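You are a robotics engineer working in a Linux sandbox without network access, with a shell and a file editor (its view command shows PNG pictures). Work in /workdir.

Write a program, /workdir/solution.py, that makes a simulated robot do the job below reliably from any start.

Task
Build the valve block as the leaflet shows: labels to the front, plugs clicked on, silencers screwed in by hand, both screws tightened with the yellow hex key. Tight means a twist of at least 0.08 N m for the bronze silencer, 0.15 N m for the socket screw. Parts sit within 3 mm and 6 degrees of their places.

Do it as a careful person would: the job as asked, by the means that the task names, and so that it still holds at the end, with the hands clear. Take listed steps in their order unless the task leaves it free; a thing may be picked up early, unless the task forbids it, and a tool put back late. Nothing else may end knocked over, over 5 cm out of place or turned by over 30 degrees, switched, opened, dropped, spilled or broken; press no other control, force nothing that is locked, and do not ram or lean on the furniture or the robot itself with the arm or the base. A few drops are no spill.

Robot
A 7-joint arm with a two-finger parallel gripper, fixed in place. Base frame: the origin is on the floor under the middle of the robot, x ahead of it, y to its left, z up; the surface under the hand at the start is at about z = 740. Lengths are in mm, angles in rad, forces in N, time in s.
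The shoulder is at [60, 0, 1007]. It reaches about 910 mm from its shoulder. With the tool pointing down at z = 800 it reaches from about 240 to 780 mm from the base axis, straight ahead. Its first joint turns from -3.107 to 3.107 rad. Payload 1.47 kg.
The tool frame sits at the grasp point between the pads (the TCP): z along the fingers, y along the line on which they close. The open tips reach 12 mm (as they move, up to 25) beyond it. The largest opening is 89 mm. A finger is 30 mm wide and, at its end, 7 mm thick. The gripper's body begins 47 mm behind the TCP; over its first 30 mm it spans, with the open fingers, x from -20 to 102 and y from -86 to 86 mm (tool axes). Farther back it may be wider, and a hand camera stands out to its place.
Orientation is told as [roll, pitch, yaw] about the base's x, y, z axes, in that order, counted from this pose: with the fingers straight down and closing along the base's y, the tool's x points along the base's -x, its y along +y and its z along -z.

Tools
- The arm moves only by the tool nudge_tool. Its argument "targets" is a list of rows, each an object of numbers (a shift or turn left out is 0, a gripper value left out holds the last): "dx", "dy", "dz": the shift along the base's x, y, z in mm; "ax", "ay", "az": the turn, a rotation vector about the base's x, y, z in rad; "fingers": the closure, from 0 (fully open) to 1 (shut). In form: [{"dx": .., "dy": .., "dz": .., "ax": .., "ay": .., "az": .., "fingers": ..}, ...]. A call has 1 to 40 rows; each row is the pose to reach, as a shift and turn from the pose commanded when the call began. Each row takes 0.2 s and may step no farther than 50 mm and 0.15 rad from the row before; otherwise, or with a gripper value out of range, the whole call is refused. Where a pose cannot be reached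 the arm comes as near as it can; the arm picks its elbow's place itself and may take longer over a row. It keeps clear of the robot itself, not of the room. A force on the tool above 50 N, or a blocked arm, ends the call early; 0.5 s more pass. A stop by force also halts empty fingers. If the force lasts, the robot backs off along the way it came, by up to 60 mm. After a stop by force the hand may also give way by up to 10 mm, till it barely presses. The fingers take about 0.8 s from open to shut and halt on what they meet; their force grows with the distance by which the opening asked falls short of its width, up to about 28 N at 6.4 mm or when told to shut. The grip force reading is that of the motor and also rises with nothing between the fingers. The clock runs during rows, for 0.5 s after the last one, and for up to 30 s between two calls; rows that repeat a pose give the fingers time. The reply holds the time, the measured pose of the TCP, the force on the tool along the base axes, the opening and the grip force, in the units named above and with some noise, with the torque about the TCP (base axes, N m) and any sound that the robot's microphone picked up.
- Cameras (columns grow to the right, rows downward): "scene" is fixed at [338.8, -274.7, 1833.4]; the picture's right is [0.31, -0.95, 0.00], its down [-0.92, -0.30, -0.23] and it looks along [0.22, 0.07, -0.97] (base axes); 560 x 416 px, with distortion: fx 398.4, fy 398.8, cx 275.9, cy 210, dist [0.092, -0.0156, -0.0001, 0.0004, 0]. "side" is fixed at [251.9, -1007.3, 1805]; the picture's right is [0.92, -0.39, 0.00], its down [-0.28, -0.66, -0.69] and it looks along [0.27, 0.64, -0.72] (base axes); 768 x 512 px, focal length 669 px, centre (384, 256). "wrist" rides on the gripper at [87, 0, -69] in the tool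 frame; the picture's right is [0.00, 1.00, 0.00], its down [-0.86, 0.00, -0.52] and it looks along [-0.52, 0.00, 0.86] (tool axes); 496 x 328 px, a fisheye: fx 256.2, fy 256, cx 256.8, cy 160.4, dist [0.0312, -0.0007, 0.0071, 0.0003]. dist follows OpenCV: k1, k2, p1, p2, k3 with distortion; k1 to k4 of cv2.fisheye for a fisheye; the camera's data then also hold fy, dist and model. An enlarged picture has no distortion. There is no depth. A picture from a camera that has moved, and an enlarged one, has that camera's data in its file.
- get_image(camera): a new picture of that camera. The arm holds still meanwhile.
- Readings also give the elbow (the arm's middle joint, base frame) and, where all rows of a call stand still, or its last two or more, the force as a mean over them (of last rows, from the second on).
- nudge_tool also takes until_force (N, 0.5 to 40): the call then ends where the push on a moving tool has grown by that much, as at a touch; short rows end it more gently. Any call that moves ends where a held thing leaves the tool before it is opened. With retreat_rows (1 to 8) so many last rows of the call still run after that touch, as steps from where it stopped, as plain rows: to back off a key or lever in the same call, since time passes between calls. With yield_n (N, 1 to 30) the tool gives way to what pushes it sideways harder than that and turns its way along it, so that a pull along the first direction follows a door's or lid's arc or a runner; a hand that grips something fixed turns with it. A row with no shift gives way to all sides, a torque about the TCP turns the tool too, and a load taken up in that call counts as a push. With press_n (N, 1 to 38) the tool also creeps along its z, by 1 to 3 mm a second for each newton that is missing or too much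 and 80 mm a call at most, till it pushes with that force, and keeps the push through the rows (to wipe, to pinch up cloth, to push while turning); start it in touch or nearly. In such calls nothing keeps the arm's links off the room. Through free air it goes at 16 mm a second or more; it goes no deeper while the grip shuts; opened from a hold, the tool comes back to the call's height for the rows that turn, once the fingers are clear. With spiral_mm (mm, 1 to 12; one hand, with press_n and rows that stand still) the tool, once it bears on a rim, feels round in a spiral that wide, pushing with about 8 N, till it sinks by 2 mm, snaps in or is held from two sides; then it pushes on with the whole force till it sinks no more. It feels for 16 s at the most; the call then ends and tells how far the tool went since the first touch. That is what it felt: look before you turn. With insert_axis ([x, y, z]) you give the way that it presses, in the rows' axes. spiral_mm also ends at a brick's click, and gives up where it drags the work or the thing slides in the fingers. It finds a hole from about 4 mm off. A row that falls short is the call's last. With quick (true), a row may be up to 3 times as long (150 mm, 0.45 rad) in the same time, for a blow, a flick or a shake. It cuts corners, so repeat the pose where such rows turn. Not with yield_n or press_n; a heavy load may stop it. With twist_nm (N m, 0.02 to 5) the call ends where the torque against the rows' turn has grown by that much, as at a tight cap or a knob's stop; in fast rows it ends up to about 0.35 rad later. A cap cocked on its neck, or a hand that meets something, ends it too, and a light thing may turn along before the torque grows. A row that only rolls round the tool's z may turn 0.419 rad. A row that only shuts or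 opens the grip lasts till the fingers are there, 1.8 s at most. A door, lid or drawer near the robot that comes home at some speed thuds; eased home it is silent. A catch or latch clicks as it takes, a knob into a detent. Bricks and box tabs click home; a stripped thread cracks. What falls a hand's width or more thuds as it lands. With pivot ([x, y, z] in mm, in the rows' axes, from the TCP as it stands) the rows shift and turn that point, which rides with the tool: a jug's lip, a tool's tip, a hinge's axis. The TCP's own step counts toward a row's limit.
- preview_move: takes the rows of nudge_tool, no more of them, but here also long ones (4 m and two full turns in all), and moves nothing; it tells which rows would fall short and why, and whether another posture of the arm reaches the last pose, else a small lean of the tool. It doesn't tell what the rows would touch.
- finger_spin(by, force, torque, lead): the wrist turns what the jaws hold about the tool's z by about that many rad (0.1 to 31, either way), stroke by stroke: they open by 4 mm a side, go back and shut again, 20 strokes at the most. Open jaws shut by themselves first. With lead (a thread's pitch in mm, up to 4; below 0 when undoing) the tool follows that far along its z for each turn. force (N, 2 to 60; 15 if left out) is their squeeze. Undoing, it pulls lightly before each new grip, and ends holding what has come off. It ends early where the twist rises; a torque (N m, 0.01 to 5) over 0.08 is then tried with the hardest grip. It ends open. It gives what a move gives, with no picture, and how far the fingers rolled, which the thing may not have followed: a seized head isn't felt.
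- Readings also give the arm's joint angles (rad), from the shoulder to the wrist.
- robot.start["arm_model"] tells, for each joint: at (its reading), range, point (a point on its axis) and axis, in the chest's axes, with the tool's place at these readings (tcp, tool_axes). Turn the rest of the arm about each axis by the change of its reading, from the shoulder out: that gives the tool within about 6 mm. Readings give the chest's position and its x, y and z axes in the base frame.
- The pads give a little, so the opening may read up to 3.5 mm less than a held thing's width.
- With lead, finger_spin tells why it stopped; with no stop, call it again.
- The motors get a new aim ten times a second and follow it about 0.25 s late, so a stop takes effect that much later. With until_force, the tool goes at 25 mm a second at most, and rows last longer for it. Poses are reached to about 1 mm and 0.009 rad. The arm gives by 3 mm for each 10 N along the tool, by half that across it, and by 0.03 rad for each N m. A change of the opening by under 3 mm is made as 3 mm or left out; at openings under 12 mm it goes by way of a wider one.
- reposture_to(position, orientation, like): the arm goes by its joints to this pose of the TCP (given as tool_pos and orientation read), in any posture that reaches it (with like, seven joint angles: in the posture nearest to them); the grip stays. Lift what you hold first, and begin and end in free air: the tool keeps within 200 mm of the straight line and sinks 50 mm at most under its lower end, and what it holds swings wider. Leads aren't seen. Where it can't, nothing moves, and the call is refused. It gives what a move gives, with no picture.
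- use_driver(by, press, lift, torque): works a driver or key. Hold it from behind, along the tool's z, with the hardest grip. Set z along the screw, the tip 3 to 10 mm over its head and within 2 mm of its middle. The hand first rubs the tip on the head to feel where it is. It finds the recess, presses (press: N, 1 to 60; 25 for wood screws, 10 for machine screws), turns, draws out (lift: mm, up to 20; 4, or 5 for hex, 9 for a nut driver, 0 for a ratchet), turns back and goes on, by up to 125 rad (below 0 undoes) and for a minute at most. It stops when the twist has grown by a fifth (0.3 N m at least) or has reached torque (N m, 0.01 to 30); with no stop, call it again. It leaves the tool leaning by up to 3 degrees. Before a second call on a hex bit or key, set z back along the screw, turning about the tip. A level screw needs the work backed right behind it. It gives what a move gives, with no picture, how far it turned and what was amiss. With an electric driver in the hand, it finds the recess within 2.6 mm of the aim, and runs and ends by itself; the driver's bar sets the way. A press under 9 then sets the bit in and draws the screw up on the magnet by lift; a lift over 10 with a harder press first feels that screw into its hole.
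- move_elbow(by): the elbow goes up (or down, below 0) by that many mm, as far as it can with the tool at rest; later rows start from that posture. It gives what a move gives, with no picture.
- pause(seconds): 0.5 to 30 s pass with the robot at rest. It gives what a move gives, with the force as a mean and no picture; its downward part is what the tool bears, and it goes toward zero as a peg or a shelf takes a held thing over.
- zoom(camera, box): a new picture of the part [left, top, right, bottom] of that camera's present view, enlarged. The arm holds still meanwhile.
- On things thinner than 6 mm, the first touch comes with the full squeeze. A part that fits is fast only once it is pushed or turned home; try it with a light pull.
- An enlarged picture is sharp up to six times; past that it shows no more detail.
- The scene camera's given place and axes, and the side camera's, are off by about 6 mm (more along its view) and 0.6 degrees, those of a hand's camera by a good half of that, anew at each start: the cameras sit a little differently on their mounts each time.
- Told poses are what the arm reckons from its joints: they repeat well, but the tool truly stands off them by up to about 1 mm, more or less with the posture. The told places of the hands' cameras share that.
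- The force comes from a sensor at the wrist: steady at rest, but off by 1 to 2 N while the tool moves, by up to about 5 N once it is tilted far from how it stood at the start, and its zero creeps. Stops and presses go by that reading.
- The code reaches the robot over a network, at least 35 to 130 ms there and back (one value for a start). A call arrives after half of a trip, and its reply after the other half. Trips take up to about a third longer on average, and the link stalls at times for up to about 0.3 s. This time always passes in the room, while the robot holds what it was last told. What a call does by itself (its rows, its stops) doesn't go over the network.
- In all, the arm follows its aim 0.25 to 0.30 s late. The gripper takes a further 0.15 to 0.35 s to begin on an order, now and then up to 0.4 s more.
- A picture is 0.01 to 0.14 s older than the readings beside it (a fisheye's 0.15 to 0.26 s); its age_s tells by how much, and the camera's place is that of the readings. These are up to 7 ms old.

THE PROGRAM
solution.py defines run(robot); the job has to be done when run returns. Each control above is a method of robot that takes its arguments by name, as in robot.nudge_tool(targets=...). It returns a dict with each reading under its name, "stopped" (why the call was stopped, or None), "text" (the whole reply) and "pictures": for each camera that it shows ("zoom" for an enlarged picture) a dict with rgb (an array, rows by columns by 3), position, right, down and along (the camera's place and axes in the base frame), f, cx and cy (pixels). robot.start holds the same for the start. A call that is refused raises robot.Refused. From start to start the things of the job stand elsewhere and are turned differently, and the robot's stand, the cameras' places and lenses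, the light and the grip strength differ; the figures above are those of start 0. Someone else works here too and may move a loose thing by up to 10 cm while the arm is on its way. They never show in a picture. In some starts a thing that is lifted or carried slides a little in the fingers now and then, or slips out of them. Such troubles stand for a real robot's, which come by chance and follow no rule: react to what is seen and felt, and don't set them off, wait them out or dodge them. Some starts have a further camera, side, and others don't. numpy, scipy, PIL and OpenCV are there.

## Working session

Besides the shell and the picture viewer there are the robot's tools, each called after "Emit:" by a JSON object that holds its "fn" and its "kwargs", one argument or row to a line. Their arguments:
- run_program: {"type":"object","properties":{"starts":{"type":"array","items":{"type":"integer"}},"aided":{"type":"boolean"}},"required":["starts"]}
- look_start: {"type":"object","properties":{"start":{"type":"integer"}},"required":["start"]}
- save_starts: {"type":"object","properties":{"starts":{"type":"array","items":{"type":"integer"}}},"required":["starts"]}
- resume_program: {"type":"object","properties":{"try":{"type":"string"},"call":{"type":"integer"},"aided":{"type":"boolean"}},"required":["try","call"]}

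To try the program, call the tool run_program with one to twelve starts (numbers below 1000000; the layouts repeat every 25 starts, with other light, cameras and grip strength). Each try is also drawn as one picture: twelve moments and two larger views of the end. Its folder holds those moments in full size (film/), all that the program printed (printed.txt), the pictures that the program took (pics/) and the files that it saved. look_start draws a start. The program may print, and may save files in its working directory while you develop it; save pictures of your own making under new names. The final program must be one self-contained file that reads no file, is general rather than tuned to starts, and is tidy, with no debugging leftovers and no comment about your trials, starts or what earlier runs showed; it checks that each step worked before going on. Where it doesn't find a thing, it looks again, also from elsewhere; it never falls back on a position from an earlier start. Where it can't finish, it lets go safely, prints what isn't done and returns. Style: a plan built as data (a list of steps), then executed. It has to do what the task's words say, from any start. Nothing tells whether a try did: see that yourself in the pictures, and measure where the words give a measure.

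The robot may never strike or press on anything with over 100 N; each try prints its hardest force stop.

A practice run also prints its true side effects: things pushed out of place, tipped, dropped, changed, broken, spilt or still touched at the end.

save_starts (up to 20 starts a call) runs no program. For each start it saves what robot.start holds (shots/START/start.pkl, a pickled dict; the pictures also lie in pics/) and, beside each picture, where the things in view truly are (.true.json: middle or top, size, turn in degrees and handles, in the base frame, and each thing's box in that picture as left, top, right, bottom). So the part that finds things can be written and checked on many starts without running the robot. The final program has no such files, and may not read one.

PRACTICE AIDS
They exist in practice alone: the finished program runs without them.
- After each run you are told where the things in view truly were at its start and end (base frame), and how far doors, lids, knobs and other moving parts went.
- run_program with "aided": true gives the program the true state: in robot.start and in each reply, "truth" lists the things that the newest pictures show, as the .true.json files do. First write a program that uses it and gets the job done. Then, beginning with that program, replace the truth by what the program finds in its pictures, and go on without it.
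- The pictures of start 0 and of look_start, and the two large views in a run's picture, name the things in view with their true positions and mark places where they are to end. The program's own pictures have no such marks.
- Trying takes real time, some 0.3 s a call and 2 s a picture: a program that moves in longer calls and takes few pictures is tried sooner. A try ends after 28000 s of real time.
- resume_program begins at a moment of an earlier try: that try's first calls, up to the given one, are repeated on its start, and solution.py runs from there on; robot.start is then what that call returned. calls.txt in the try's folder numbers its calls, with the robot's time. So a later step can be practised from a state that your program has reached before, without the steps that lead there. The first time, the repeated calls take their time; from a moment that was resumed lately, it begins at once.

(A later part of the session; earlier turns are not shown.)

View /workdir/view/a.png

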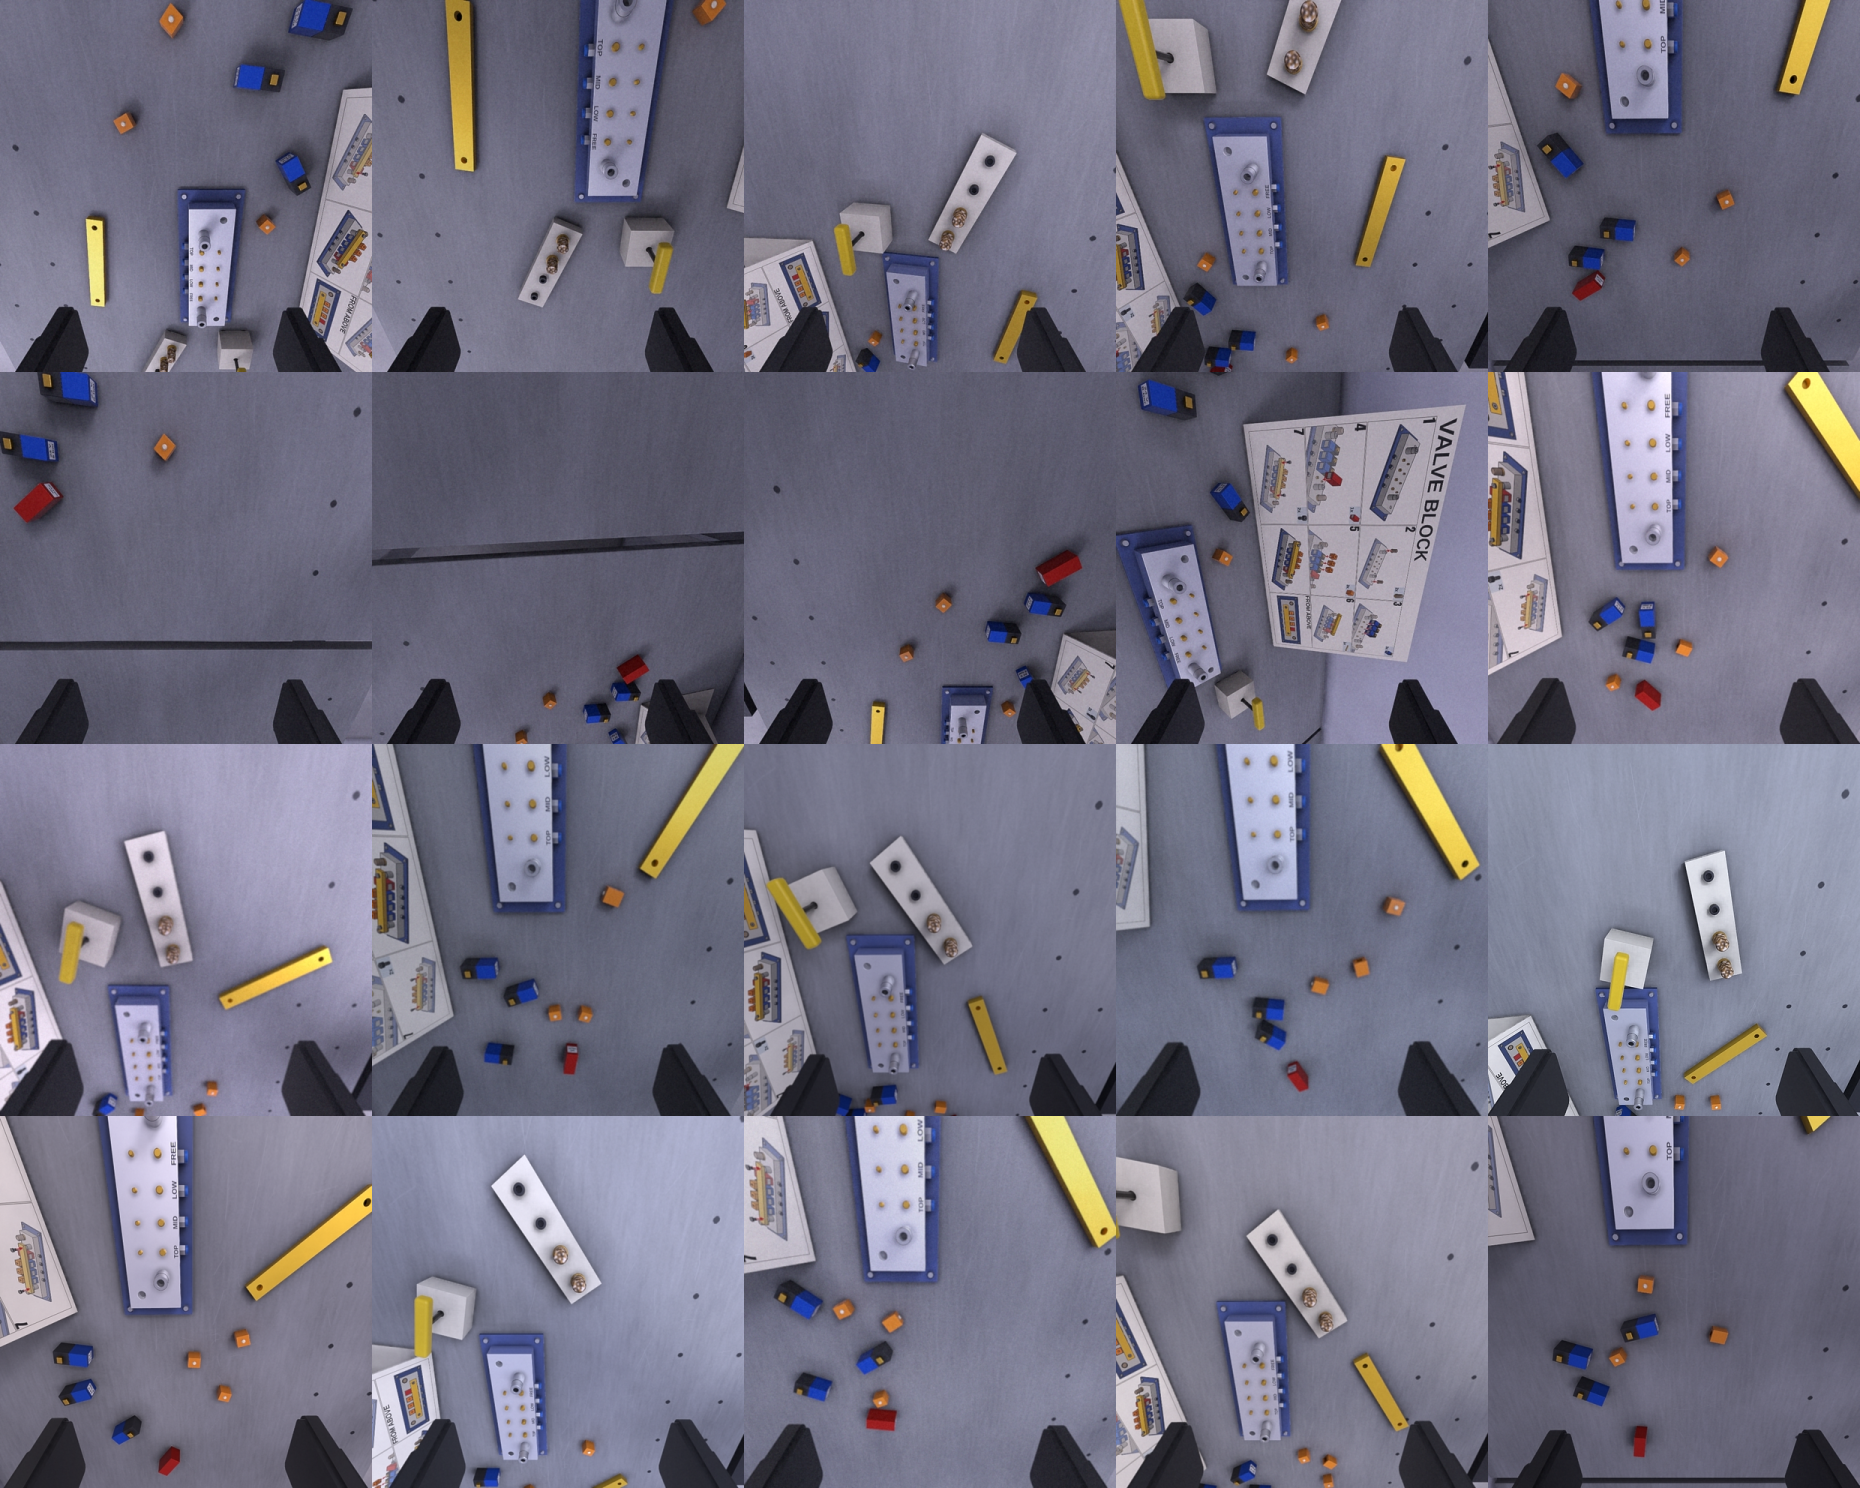

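```bash
cd /workdir; ls; ls src dev; cat src/a_geom.py src/b_shape.py
```

```text
dev
pics
runs
shots
solution.py
src
start0
view
dev:
base0.py
base1.py
base2.py
base3.py
dims.py
dims2.py
e1.py
e10.py
e11.py
e12.py
e13.py
e2.py
e3.py
e4.py
e5.py
e6.py
e7.py
e8.py
e9.py
grid.py
lib.py
mont.py
q1.py
q10.py
q11.py
q2.py
q3.pkl
q3.py
q4.pkl
q4.py
q5.py
q6.py
q7.py
q8.py
q9.py
show.sh
vis0.py

src:
a_geom.py
b_shape.py
c_kin.py
d_view.py
e_arm.py
"""Builds the valve block: silencers, valves, blanking block, plugs, clamp bar and screws.

Lengths are in mm, angles in rad. A pose is a 4 x 4 matrix. The job is the list PLAN at the end of the file.
"""
import itertools
import math

import cv2
import numpy as np
from scipy.optimize import least_squares
from scipy.spatial.transform import Rotation

# ---------------------------------------------------------------- poses

X, Y, Z = np.eye(3)


def turn(vector):
    return cv2.Rodrigues(np.asarray(vector, float))[0]


def turn_of(matrix):
    return Rotation.from_matrix(matrix[:3, :3]).as_rotvec()


def pose(place=(0, 0, 0), axes=None):
    result = np.eye(4)
    result[:3, 3] = place
    if axes is not None:
        result[:3, :3] = axes
    return result


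def invert(frame):
    return pose(-frame[:3, :3].T @ frame[:3, 3], frame[:3, :3].T)


def carry(frame, points):
    return np.asarray(points, float) @ frame[:3, :3].T + frame[:3, 3]


def shifted(frame, by):
    return pose(frame[:3, 3] + by, frame[:3, :3])


def twist(six):
    return pose(six[:3], turn(six[3:]))


def twist_of(frame):
    return np.r_[frame[:3, 3], turn_of(frame)]


def wrap(angle, period=2 * math.pi):
    return (angle + period / 2) % period - period / 2


def heading(vector):
    return math.atan2(vector[1], vector[0])


def norm(vector):
    return float(np.linalg.norm(vector))


# ---------------------------------------------------------------- shapes

CORNERS = np.array(list(itertools.product((0, 1), repeat=3)))


def block(x, y, foot, top, at=(0, 0), rounding=0.0):
    return np.array([at[0] - x / 2, at[1] - y / 2, foot]), np.array([at[0] + x / 2, at[1] + y / 2, top]), rounding


def rod(radius, foot, top, at=(0, 0), rounding=(0.0, 0.0)):
    return np.array(at, float), radius, foot, top, rounding


class Shape:
    """A rigid thing made of blocks and upright rods.

    Rims (x, y, z, radius) are the mouths of holes: they show in a picture but hide nothing.
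    """

    def __init__(self, blocks=(), rods=(), rims=()):
        self.blocks, self.rods, self.rims = list(blocks), list(rods), list(rims)
        angles = np.arange(12) * math.pi / 6
        self.hull = np.array([low + corner * (high - low) for low, high, _ in self.blocks for corner in CORNERS] +
                             [(at[0] + radius * math.cos(angle), at[1] + radius * math.sin(angle), z)
                              for at, radius, foot, top, _ in self.rods for z in (foot, top) for angle in angles])
        self.middle = (self.hull.min(0) + self.hull.max(0)) / 2
        self.radius = np.linalg.norm(self.hull - self.middle, axis=1).max()
        self.sampled = {}

    def creases(self, spacing):
        """Along all edges: the middle of the rounding, the edge's way, the two faces' normals, and the rounding."""
        if spacing in self.sampled:
            return self.sampled[spacing]
        rows = []

        def add(points, *others):
            rows.append(np.hstack([points] + [np.broadcast_to(other, points.shape) for other in others]))

        def circle(at, radius, z, side, rounding):
            count = max(8, int(2 * math.pi * radius / spacing))
            angles = np.arange(count) * 2 * math.pi / count
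            out = np.c_[np.cos(angles), np.sin(angles), np.zeros(count)]
            return np.r_[at, z - side * rounding] + out * (radius - rounding), np.cross(Z, out), out

        for low, high, rounding in self.blocks:
            size = high - low - 2 * rounding
            for corner, axis in itertools.product(CORNERS, range(3)):
                if not corner[axis]:
                    count = int(size[axis] / spacing)
                    way, first, second = np.roll(np.eye(3), -axis, 0)
                    along = np.outer((np.arange(count) + 0.5) / max(count, 1), way * size)
                    add(low + rounding + corner * size + along, way, first * (2 * corner - 1),
                        second * (2 * corner - 1), rounding)
        for at, radius, foot, top, roundings in self.rods:
            for z, side, rounding in zip((foot, top), (-1, 1), roundings):
                add(*circle(at, radius, z, side, rounding), side * Z, rounding)
        for x, y, z, radius in self.rims:
            add(*circle((x, y), radius, z, 0, 0)[:2], Z, Z, 0)
        self.sampled[spacing] = np.split(np.vstack(rows), 5, axis=1)
        return self.sampled[spacing]

    def edges(self, eye, spacing):
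        """Points on the edges and outlines that the eye can see, with the edges' ways."""
        cores, ways, first, second, rounding = self.creases(2 ** (round(3 * math.log2(spacing)) / 3))
        rays, between = eye - cores, (first + second) / math.sqrt(2)
        grazed = np.cross(ways, rays)
        grazed *= np.sign((grazed * between).sum(1, keepdims=True)) / np.linalg.norm(grazed, axis=1, keepdims=True)
        facing = np.c_[(rays * first).sum(1), (rays * second).sum(1)] > 0
        outline = facing[:, 0] != facing[:, 1]
        keep = outline | (facing[:, 0] & (rounding[:, 0] < 1.5))
        points, ways = [(cores + rounding * np.where(outline[:, None], grazed, between))[keep]], [ways[keep]]
        for at, radius, foot, top, roundings in self.rods:
            off = eye[:2] - at
            heights = np.arange(foot + roundings[0] + spacing / 2, top - roundings[1], spacing)
            for side in (-1, 1) if norm(off) > radius else ():
                angle = heading(off) + side * math.acos(radius / norm(off))
                points.append(np.r_[at + radius * np.array([math.cos(angle), math.sin(angle)]), 0] + np.outer(heights, Z))
                ways.append(np.outer(np.ones_like(heights), Z))
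        points, ways = np.vstack(points), np.vstack(ways)
        keep = ~self.hides(points, eye, -0.15)
        return points[keep], ways[keep]

    def hides(self, points, eye, grown):
        """Which of the points the shape, grown by a margin, hides from the eye."""
        rays = eye - points
        rays[np.abs(rays) < 1e-9] = 1e-9
        hidden = np.zeros(len(points), bool)
        for low, high, rounding in self.blocks:
            more = grown - 0.3 * rounding
            first, second = (low - more - points) / rays, (high + more - points) / rays
            enter, leave = np.minimum(first, second).max(1), np.maximum(first, second).min(1)
            hidden |= np.maximum(enter, 0) < np.minimum(leave, 1)
        square = (rays[:, :2] ** 2).sum(1)
        for at, radius, foot, top, roundings in self.rods:
            more, off = grown - 0.3 * max(roundings), points[:, :2] - at
            nearest = -(off * rays[:, :2]).sum(1) / square
            half = np.sqrt(np.maximum(nearest ** 2 - ((off ** 2).sum(1) - (radius + more) ** 2) / square, 0))
            first, second = (foot - more - points[:, 2]) / rays[:, 2], (top + more - points[:, 2]) / rays[:, 2]
            enter = np.maximum(nearest - half, np.minimum(first, second))
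            leave = np.minimum(nearest + half, np.maximum(first, second))
            hidden |= np.maximum(enter, 0) < np.minimum(leave, 1)
        return hidden

    def distance(self, points):
        """How far each point is from the shape; 0 inside it."""
        nearest = np.full(len(points), np.inf)
        for low, high, _ in self.blocks:
            outside = np.maximum(np.maximum(low - points, points - high), 0)
            nearest = np.minimum(nearest, np.linalg.norm(outside, axis=1))
        for at, radius, foot, top, _ in self.rods:
            across = np.maximum(np.linalg.norm(points[:, :2] - at, axis=1) - radius, 0)
            along = np.maximum(np.maximum(foot - points[:, 2], points[:, 2] - top), 0)
            nearest = np.minimum(nearest, np.hypot(across, along))
        return nearest
```

```bash
cd /workdir; cat src/c_kin.py src/d_view.py src/e_arm.py
```

```text
# ---------------------------------------------------------------- the arm's geometry

SHOULDER = np.array([60.0, 0.0, 1007.0])
UPPER_ARM, FOREARM = (293.0, 52.5), (342.5, -77.5)      # along each link and across it
WRIST_ACROSS, WRIST_ALONG = 76.0, 246.8                 # from the wrist joint to the TCP
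STRETCH = 643.0                                         # farthest the wrist joint is sent from the shoulder
ROLL_LIMIT = 2.9                                        # of the last joint, with room to spare
HAND_DOWN = np.diag([-1.0, 1.0, -1.0])


def joints_for(tool, stretch=STRETCH, roll_limit=ROLL_LIMIT):
    """The elbow-up joint angles that put the tool at this pose, or None."""
    upper, fore = math.hypot(*UPPER_ARM), math.hypot(*FOREARM)
    along = tool[:3, 2]
    root = tool[:3, 3] - WRIST_ALONG * along - SHOULDER
    forearm = np.array([root[0], root[1], 0.0])
    for _ in range(25):
        out = forearm - (forearm @ along) * along
        out /= norm(out) + 1e-9
        wrist = root - WRIST_ACROSS * out
        span = min(max(norm(wrist), 100.0), upper + fore - 1e-3)
        swing = heading(wrist)
        pitch = math.atan2(math.hypot(wrist[0], wrist[1]), wrist[2])
        lift = pitch - math.acos((upper ** 2 + span ** 2 - fore ** 2) / (2 * upper * span))
        drop = pitch + math.acos((fore ** 2 + span ** 2 - upper ** 2) / (2 * fore * span))
        lift, drop = lift - math.atan2(*UPPER_ARM[::-1]), drop - math.atan2(*FOREARM[::-1])
        before = forearm
        forearm = np.array([math.sin(drop) * math.cos(swing), math.sin(drop) * math.sin(swing), math.cos(drop)])
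        if norm(forearm - before) < 1e-3:
            break
    else:
        return None
    bend = math.acos(np.clip(forearm @ along, -1, 1))
    if not 200 < norm(wrist) <= stretch or bend < 0.3:
        return None
    hinge, elbow = np.cross(out, along), np.array([-math.sin(swing), math.cos(swing), 0.0])
    forearm_roll = math.atan2(np.cross(elbow, hinge) @ forearm, elbow @ hinge)
    roll = math.atan2(np.cross(out, tool[:3, 0]) @ along, out @ tool[:3, 0])
    if abs(roll) > roll_limit or abs(forearm_roll) > 1.9:
        return None
    return np.array([swing, lift, 0.0, drop - lift, forearm_roll, bend, roll])


def tool_at(joints):
    """The tool's pose at these joint angles."""
    frame = pose(SHOULDER)
    links = [(Z, (0, 0, 0)), (Y, (0, 0, 0)), (Z, (UPPER_ARM[1], 0, UPPER_ARM[0])),
             (Y, (FOREARM[1], 0, FOREARM[0])), (Z, (0, 0, 0)), (Y, (-WRIST_ACROSS, 0, WRIST_ALONG)), (Z, (0, 0, 0))]
    for (axis, reach), angle in zip(links, joints):
        frame = frame @ pose(axes=turn(axis * angle)) @ pose(reach)
    return frame @ pose(axes=turn(Z * math.pi))


def hand_down(place, yaw):
    return pose(place, turn(Z * yaw) @ HAND_DOWN)


def tip_depth(opening):
    """How far the finger tips reach beyond the TCP at this opening."""
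    return math.sqrt(55 ** 2 - (opening / 2 - 9) ** 2) - 30


# ---------------------------------------------------------------- pictures

# Hue (degrees), its half width, and the least saturation of each paint, once the bench is taken for grey.
HUES = {'blue': (222, 28, 0.28), 'red': (0, 14, 0.38), 'orange': (26, 13, 0.33), 'yellow': (51, 13, 0.33),
        'brass': (38, 22, 0.28)}
EDGE_BIAS = 0.12


def ramp(values, middle, width):
    return np.clip((values - middle) / width + 0.5, 0, 1)


class View:
    """An undistorted picture from the hand's camera, with the pose and opening that the hand had."""

    def __init__(self, picture, tool, opening, eye):
        self.rgb = picture['rgb']
        self.focal, self.centre = picture['f'], np.array([picture['cx'], picture['cy']])
        self.size = np.array(self.rgb.shape[1::-1])
        self.tool, self.opening, self.eye = tool, opening, eye
        self.smooth = cv2.GaussianBlur(np.sqrt(self.rgb.astype(np.float32) + 8) * 16, (0, 0), 0.7)
        self.grain = float(np.median(np.linalg.norm(np.diff(self.smooth, axis=1), axis=2)))
        self.paints = {}

    @property
    def camera(self):
        return self.tool @ self.eye.mount

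    def pixels(self, points):
        seen = carry(invert(self.camera), points)
        return seen[..., :2] / np.maximum(seen[..., 2:], 1.0) * self.focal + self.centre

    def holds(self, pixels, border=4):
        return ((pixels > border) & (pixels < self.size - 1 - border)).all(-1)

    def point_at(self, pixel, height):
        """Where the ray of this pixel meets the level plane at this height."""
        ray = self.camera[:3, :3] @ np.r_[(np.asarray(pixel) - self.centre) / self.focal, 1]
        return self.camera[:3, 3] + ray * (height - self.camera[2, 3]) / min(ray[2], -1e-3)

    def scale(self, point):
        """Millimetres per pixel at this point."""
        return max(carry(invert(self.camera), point)[2], 1.0) / self.focal

    def paint(self, name):
        """For each pixel, from 0 to 1, how much it looks like this paint."""
        if not self.paints:
            colours = cv2.GaussianBlur(self.rgb.astype(np.float32), (0, 0), 0.8) / self.eye.cast
            hue, saturation, value = cv2.split(cv2.cvtColor(colours / 255, cv2.COLOR_RGB2HSV))
            for paint, (middle, half, least) in HUES.items():
                self.paints[paint] = (ramp(-np.abs(wrap(hue - middle, 360)), -half, 6) * ramp(saturation, least, 0.12)
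                                      * ramp(value * saturation, 0.05, 0.03))
            plain = (saturation < 0.2) & (value > 0.2)
            bench = np.median(value[plain]) if plain.any() else 0.5
            self.paints['black'] = ramp(-value / bench, -0.62, 0.15) * ramp(-saturation, -0.45, 0.1)
            warmth = (colours[..., 0] - colours[..., 2]) / (colours[..., 0] + 20)
            self.paints['white'] = ramp(warmth, 0.055, 0.03) * ramp(-saturation, -0.28, 0.06) * ramp(value / bench, 0.7, 0.1)
        return self.paints[name]

    def outline_of(self, points):
        """The mask of the convex hull of these points."""
        mask = np.zeros(self.size[::-1], np.uint8)
        corners = np.clip(self.pixels(points), -4000, 4000)
        cv2.fillConvexPoly(mask, cv2.convexHull(np.round(corners * 4).astype(np.int32)), 1, shift=2)
        return mask

    def edges_near(self, points, ways, reach):
        """For points on a model's edges: the picture's edge near each, the direction across it, and its strength."""
        pixels = self.pixels(points)
        along = self.pixels(points + 0.1 * ways) - pixels
        along /= np.linalg.norm(along, axis=1, keepdims=True) + 1e-12
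        across = np.c_[-along[:, 1], along[:, 0]]
        steps = np.arange(-math.ceil(reach) - 1, math.ceil(reach) + 1.01, 0.5)
        profile = 0
        for side in (-1.5, 0, 1.5):
            grid = (pixels[:, None] + across[:, None] * steps[:, None] + along[:, None] * side).astype(np.float32)
            profile = profile + cv2.remap(self.smooth, grid[..., 0], grid[..., 1], cv2.INTER_LINEAR,
                                          borderMode=cv2.BORDER_REPLICATE) / 3
        slope, steps = np.linalg.norm(profile[:, 2:] - profile[:, :-2], axis=2), steps[1:-1]
        peak = (slope[:, 1:-1] > slope[:, :-2]) & (slope[:, 1:-1] >= slope[:, 2:])
        merit = np.where(peak, np.sqrt(slope[:, 1:-1]) * np.exp(-0.5 * (steps[1:-1] / (0.8 * reach)) ** 2), 0)
        rows, best = np.arange(len(points)), merit.argmax(1) + 1
        before, top, after = slope[rows, best - 1], slope[rows, best], slope[rows, best + 1]
        offset = steps[best] + 0.25 * (before - after) / np.minimum(before - 2 * top + after, -1e-6)
        strength = np.where(merit.max(1) > 0, np.clip((top - 1.5 * self.grain - 0.5) / 6, 0, 1), 0)
        return np.where(strength > 0, offset, 0), across, strength


def visible_edges(shape, frame, view, screens):
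    """The points on a shape's edges that a view should show, with the edges' directions, in the base frame."""
    eye = view.camera[:3, 3]
    spacing = max(3 * view.scale(carry(frame, shape.middle)), shape.radius / 120)
    points, ways = shape.edges(carry(invert(frame), eye), spacing)
    points, ways = carry(frame, points), ways @ frame[:3, :3].T
    keep = view.holds(view.pixels(points))
    for screen, place, grown in [*screens, (finger_screen(view.opening), view.tool, 0.5)]:
        if keep.any():
            keep[keep] = ~screen.hides(carry(invert(place), points[keep]), carry(invert(place), eye), grown)
    return points[keep], ways[keep]


def fit(shape, start, views, slack, basis=None, reach=3.0, screens=()):
    """Lays a shape's edges on those in the views, from a pose that is up to `reach` mm off.

    `slack` is how far the pose may shift and turn in the axes of `basis` (level axes at its middle if left out).
    Gives the pose and the share of its edges that the pictures bear out.
    """
    basis = pose(carry(start, shape.middle)) if basis is None else basis
    change, firmness = np.zeros(6), np.diag(1 / np.square(slack))
    frame, support = start, 0.0
    for share in (1, 1, 0.7, 0.5, 0.3, 0.15, 0, 0):
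        normal, right, borne, count = firmness.copy(), firmness @ -change, 0.0, 0
        for view in views:
            points, ways = visible_edges(shape, frame, view, screens)
            if len(points) < 8:
                continue
            middle, scale = points.mean(0), view.scale(points.mean(0))
            pixels_reach = max(reach * share / scale, 0.6 / scale, 2.0)
            offset, across, strength = view.edges_near(points, ways, pixels_reach)
            seen = carry(invert(view.camera), points)
            slant = -(across * seen[:, :2]).sum(1, keepdims=True) / seen[:, 2:]
            pull = np.c_[across, slant] * view.focal / seen[:, 2:] @ view.camera[:3, :3].T
            rows = np.c_[pull @ basis[:3, :3], np.cross(carry(invert(basis), points) - change[:3], pull @ basis[:3, :3])]
            weight = strength / (1 + (offset / (0.35 * pixels_reach)) ** 2) * min(1, 150 / len(points)) / 0.5 ** 2
            # Light and blur bias all edges of one picture alike: allow for a small false shift, zoom and turn.
            spread = math.sqrt(((points - middle) ** 2).sum(1).mean())
            bias = max(EDGE_BIAS, 0.3 * scale) * np.c_[pull, np.cross(points - middle, pull) / spread,
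                                                       pull @ (middle - view.camera[:3, 3]) / spread]
            rows, shared = np.c_[rows, offset], bias.T * weight
            sums = rows.T @ (rows * weight[:, None])
            sums -= (shared @ rows).T @ np.linalg.solve(shared @ bias + np.eye(7), shared @ rows)
            normal, right = normal + sums[:6, :6], right + sums[:6, 6]
            borne += (np.minimum(2 * strength, 1) * (np.abs(offset) < max(1.0, 0.35 / scale))).sum()
            count += len(points)
        change += np.linalg.solve(normal, right)
        frame, support = basis @ twist(change) @ invert(basis) @ start, borne / max(count, 1)
    return frame, support


def finger_screen(opening):
    """What the fingers and their links hide from the hand's camera, in the tool frame."""
    tip, blocks = tip_depth(opening), []
    for side in (-1, 1):
        for half, inner, outer, front, back in ((15, 0.6, 7, 0, 18), (15, 0.6, 14, 17, 45), (17, 2, 26, 36, 60),
                                                (17, 2, 55, 48, 90)):
            at = (0, side * (opening + inner + outer) / 2)
            blocks.append(block(2 * half, outer - inner, tip - back, tip - front, at))
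    return Shape(blocks)


# ---------------------------------------------------------------- the robot's controls

WIDEST = 89.0


def between(start, end, step=45.0, bend=0.14):
    """The poses on the straight way from one pose to another, without the first."""
    shift, swing = end[:3, 3] - start[:3, 3], turn_of(end[:3, :3] @ start[:3, :3].T)
    count = max(1, math.ceil(max(norm(shift) / step, norm(swing) / bend) - 1e-6))
    return [pose(start[:3, 3] + shift * k / count, turn(swing * k / count) @ start[:3, :3]) for k in range(1, count + 1)]


class Arm:
    """The robot's controls in terms of poses. `aim` is the commanded pose, from which the rows of a move count."""

    def __init__(self, robot):
        self.robot = robot
        self.note(robot.start)
        self.aim = self.tool

    def note(self, reply):
        self.reply, self.opening, self.stopped = reply, reply['opening'], reply['stopped']
        self.tool = pose(reply['tool_pos'], Rotation.from_euler('xyz', reply['orientation']).as_matrix() @ HAND_DOWN)
        self.force, self.moment = np.array(reply['wrist_force']), np.array(reply['moment'])

    def follow(self, poses, opening=None, **options):
        """Goes through the poses, one row each, and tells whether it got to the last."""
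        for first in range(0, len(poses), 40):
            chunk, start = poses[first:first + 40], self.aim
            rows = [dict(zip(('dx', 'dy', 'dz', 'ax', 'ay', 'az'),
                             map(float, [*(goal - start)[:3, 3], *turn_of(goal[:3, :3] @ start[:3, :3].T)])))
                    for goal in chunk]
            if opening is not None:
                rows[0]['fingers'] = float(np.clip(1 - opening / WIDEST, 0, 1))
            self.note(self.robot.nudge_tool(targets=rows, **options))
            if not self.stopped and 'out of reach' not in self.reply['text']:
                self.aim = chunk[-1]
                continue
            self.aim = self.tool
            if "row's line" in self.reply['text']:
                line = [step for pair in zip([start, *chunk], chunk) for step in between(*pair, 0.1, 0.001)]
                self.aim = min(line, key=lambda step: norm(twist_of(invert(step) @ self.tool) * [1, 1, 1, 100, 100, 100]))
            return False
        return True

    def go(self, *goals, step=45.0, **options):
        """Goes straight to each goal in turn and settles at the last."""
        poses = [row for pair in zip([self.aim, *goals], goals) for row in between(*pair, step)]
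        return self.follow(poses + poses[-1:], **options)

    def reposture(self, goal, joints):
        angles = Rotation.from_matrix(goal[:3, :3] @ HAND_DOWN).as_euler('xyz')
        self.note(self.robot.reposture_to(position=goal[:3, 3].tolist(), orientation=angles.tolist(), like=joints.tolist()))
        self.aim = self.tool if self.stopped else goal
        return not self.stopped

    def rest(self):
        self.follow([self.aim] * 2)

    def grip(self, opening):
        self.follow([self.aim], opening)
```

```bash
cd /workdir; cat dev/base3.py dev/lib.py dev/e13.py dev/q4.py dev/show.sh dev/grid.py
```

```text
import builtins, pickle
_f=open("log.txt","w")
def print(*a,**k): builtins.print(*a,file=_f,flush=True)
LOG=[]
np.set_printoptions(suppress=True,linewidth=200)
class Eye0: pass
EYE=Eye0(); EYE.mount=twist(np.array([86.1404,-3.2006,-65.0843,-0.4224,-0.4336,1.5315])); EYE.cast=np.array([.95,.94,1.09],np.float32)
MAN=pose((639.67,-180.19,776),turn(Z*-1.5693))
def show(a,tag=''):
    r=a.reply
    extra=[l for l in r['text'].split('\n') if l.split(':')[0] not in ('time','tool_pos','orientation','wrist_force','moment','opening','finger_force','joint angles','elbow','chest position','chest axes','stopped') and 'joints allow' not in l and 'stopped in' not in l]
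    print(tag,'t',r['time'],'p',r['tool_pos'],'o',r['orientation'],'F',r['wrist_force'],'M',r['moment'],'op',r['opening'],'q7',r['joint angles'][6],(r['stopped'] or '')[:60],extra)
def see(a,pt,rad,tag=''):
    v=carry(invert(a.tool@EYE.mount),pt); th=math.atan2(math.hypot(v[0],v[1]),v[2])
    u=np.array([256.8,160.4])+256*th*(1+.0312*th**2)*v[:2]/max(1e-9,math.hypot(v[0],v[1])); h=256*rad/norm(v)
    r=a.robot.zoom(camera='wrist',box=[int(round(b)) for b in (max(0,u[0]-h),max(0,u[1]-h),min(496,u[0]+h),min(328,u[1]+h))])
    LOG.append(dict(tag=tag,pic=r['pictures']['zoom'],p=a.tool[:3,3],R=a.tool[:3,:3],opening=a.opening)); pickle.dump(LOG,open('log.pkl','wb'))
    return View(r['pictures']['zoom'],a.tool,a.opening,EYE)
def sideshot(a,pt,rad=45):
    v=np.array([[0.9195,-0.3931,0],[-0.2832,-0.6623,-0.6936],[0.2727,0.6378,-0.7203]])@(np.array(pt)-[251.9,-1007.3,1805.0])
    u=np.array([384,256])+669.3*v[:2]/v[2]; h=669.3*rad/v[2]
    a.robot.zoom(camera='side',box=[int(round(b)) for b in (u[0]-h*1.35,u[1]-h,u[0]+h*1.35,u[1]+h)])
def rep(a,T):
    q=joints_for(T,646,3.0); assert q is not None,T
    a.reposture(T,q); a.rest()
import pickle,sys,glob
exec(''.join(open(f).read() for f in sorted(glob.glob('/workdir/src/[abcd]_*.py'))))
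np.set_printoptions(suppress=True,linewidth=160)
class Eye0: pass
EYE=Eye0(); EYE.mount=twist(np.array([86.1404,-3.2006,-65.0843,-0.4224,-0.4336,1.5315])); EYE.cast=np.array([.95,.94,1.09],np.float32)
def load(n): return pickle.load(open(glob.glob('/workdir/runs/%03d_*/log.pkl'%n)[0],'rb'))
def V_(l): return View(l['pic'],pose(l['p'],l['R']),l['opening'],EYE)
def overlay(v,items,k=2,gain=1):
    im=cv2.resize(np.clip(v.rgb*float(gain),0,255).astype(np.uint8),None,fx=k,fy=k,interpolation=cv2.INTER_CUBIC)
    for (shape,frame),c in zip(items,itertools.cycle([(0,255,0),(255,0,0),(0,255,255)])):
        p,_=visible_edges(shape,frame,v,())
        for u in v.pixels(p): cv2.circle(im,tuple(int(t) for t in np.round((u+.5)*k-.5)),1,c,-1)
    return im
def out(ims,name='/workdir/view/a.png',cols=None):
    cols=cols or len(ims); ims=list(ims)+[np.zeros_like(ims[0])]*(-len(ims)%cols)
    cv2.imwrite(name,np.vstack([np.hstack(ims[i:i+cols]) for i in range(0,len(ims),cols)])[...,::-1])
def loads(n,s): return pickle.load(open('/workdir/runs/%03d_start%d/log.pkl'%(n,s),'rb'))
def shot(a,box,tag):
    r=a.robot.zoom(camera='wrist',box=box)
    LOG.append(dict(tag=tag,pic=r['pictures']['zoom'],p=a.tool[:3,3],R=a.tool[:3,:3],opening=a.opening,truth=r.get('truth')))
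def run(robot):
    a=Arm(robot); show(a)
    for yaw,ys in ((-math.pi/2,(-10,-270)),(math.pi/2,(-510,-250,10,270)),(-math.pi/2,(510,250))):
        for y in ys:
            x=60+math.sqrt(540**2-min(abs(y),200)**2) if abs(y)<400 else 60+math.sqrt(600**2-y*y)
            T=hand_down((x,y,1070),yaw)
            if abs(y)>400: T=pose((540,y*.92,1060),turn(Y*-.2)@T[:3,:3])
            rep(a,T); shot(a,[115,0,399,220],'survey')
    rep(a,pose((560,-60,1100),turn(Y*-.8)@hand_down((0,0,0),-math.pi/2)[:3,:3])); shot(a,[115,0,399,220],'leaflet')
    pickle.dump(LOG,open('log.pkl','wb'))
src=open('/workdir/dev/q3.py').read()
exec(src[:src.index('# sample counts')])
D,Ts=pickle.load(open('dev/q3.pkl','rb'))
D.update(ph=6,bh=30,by=70,bx=240)
def handeye(idx,tolds,verbose=True):
    def res(x):
        C=twist(x[:6]); M=T0@twist(x[6:]); out=[]
        for i in idx:
            seen=invert(V[i].cam)@Ts[i]
            e=invert(M)@tolds[i]@C@seen
            c=carry(invert(M),tolds[i][:3,3]+tolds[i][:3,2]*170)
            out.append(np.r_[(carry(e,c)-c)/0.3,turn_of(e)/0.003])
        return np.r_[np.concatenate(out),x[:3]/4,x[3:6]/0.006,(x[8]+0)/1,x[9:11]/0.002]
    s=least_squares(res,np.zeros(12))
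    if verbose: print('C',s.x[:6],'M',s.x[6:]); print((s.fun[:6*len(idx)].reshape(-1,6)*[.3,.3,.3,3,3,3]).round(2))
    return twist(s.x[:6]),T0@twist(s.x[6:])
told=[v.told for v in V]
C,M=handeye([0,1,2,3,7,8,9,10],told,False)
for v in V: v.cam=v.told@C
Ts=[M.copy() for v in V]
loop=src[src.index('for it,rng'):src.index("print({k:round")].replace('[12,12,9,7,5,4,3,3,2,2,2]','[6,5,4,3,3,2,2,2,2]').replace("    print(it,len(r),np.sqrt((r**2).mean()))\n","")
exec(loop)
print({k:round(float(x),2) for k,x in D.items()})
C,M=handeye(range(12),told)
C2,M2=handeye(range(12),[pose(l['p'],l['R'])@MOUNT for l in L])
pickle.dump((D,C,M),open('dev/q4.pkl','wb'))
#!/bin/bash
# show.sh run : compact log
sed -e "s/, \"joints allow a turn[^\"]*\"//; s/\[\"joints allow a turn[^\"]*\"\]//" /workdir/runs/$1*/log.txt -e "s|; the commanded pose now lies.*got||; s| q \[[^]]*\]||" | sed -e 's/"joints allow a turn[^"]*",\? \?//' | grep -v '^ *$' | cut -c1-${2:-420}
import sys
from PIL import Image
import numpy as np, cv2
# grid.py out cols scale files...
out,cols,scale=sys.argv[1],int(sys.argv[2]),float(sys.argv[3])
ims=[]
for f in sys.argv[4:]:
    im=np.array(Image.open(f).convert('RGB'))
    im=cv2.resize(im,None,fx=scale,fy=scale,interpolation=cv2.INTER_CUBIC if scale>1 else cv2.INTER_AREA)
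    cv2.putText(im,f.split('/')[-1][:-4],(3,12),0,0.45,(0,255,0),1)
    ims.append(im)
h=max(i.shape[0] for i in ims); w=max(i.shape[1] for i in ims)
rows=(len(ims)+cols-1)//cols
G=np.zeros((rows*h,cols*w,3),np.uint8)
for k,i in enumerate(ims):
    r,c=divmod(k,cols); G[r*h:r*h+i.shape[0],c*w:c*w+i.shape[1]]=i
Image.fromarray(G).save(out)
```

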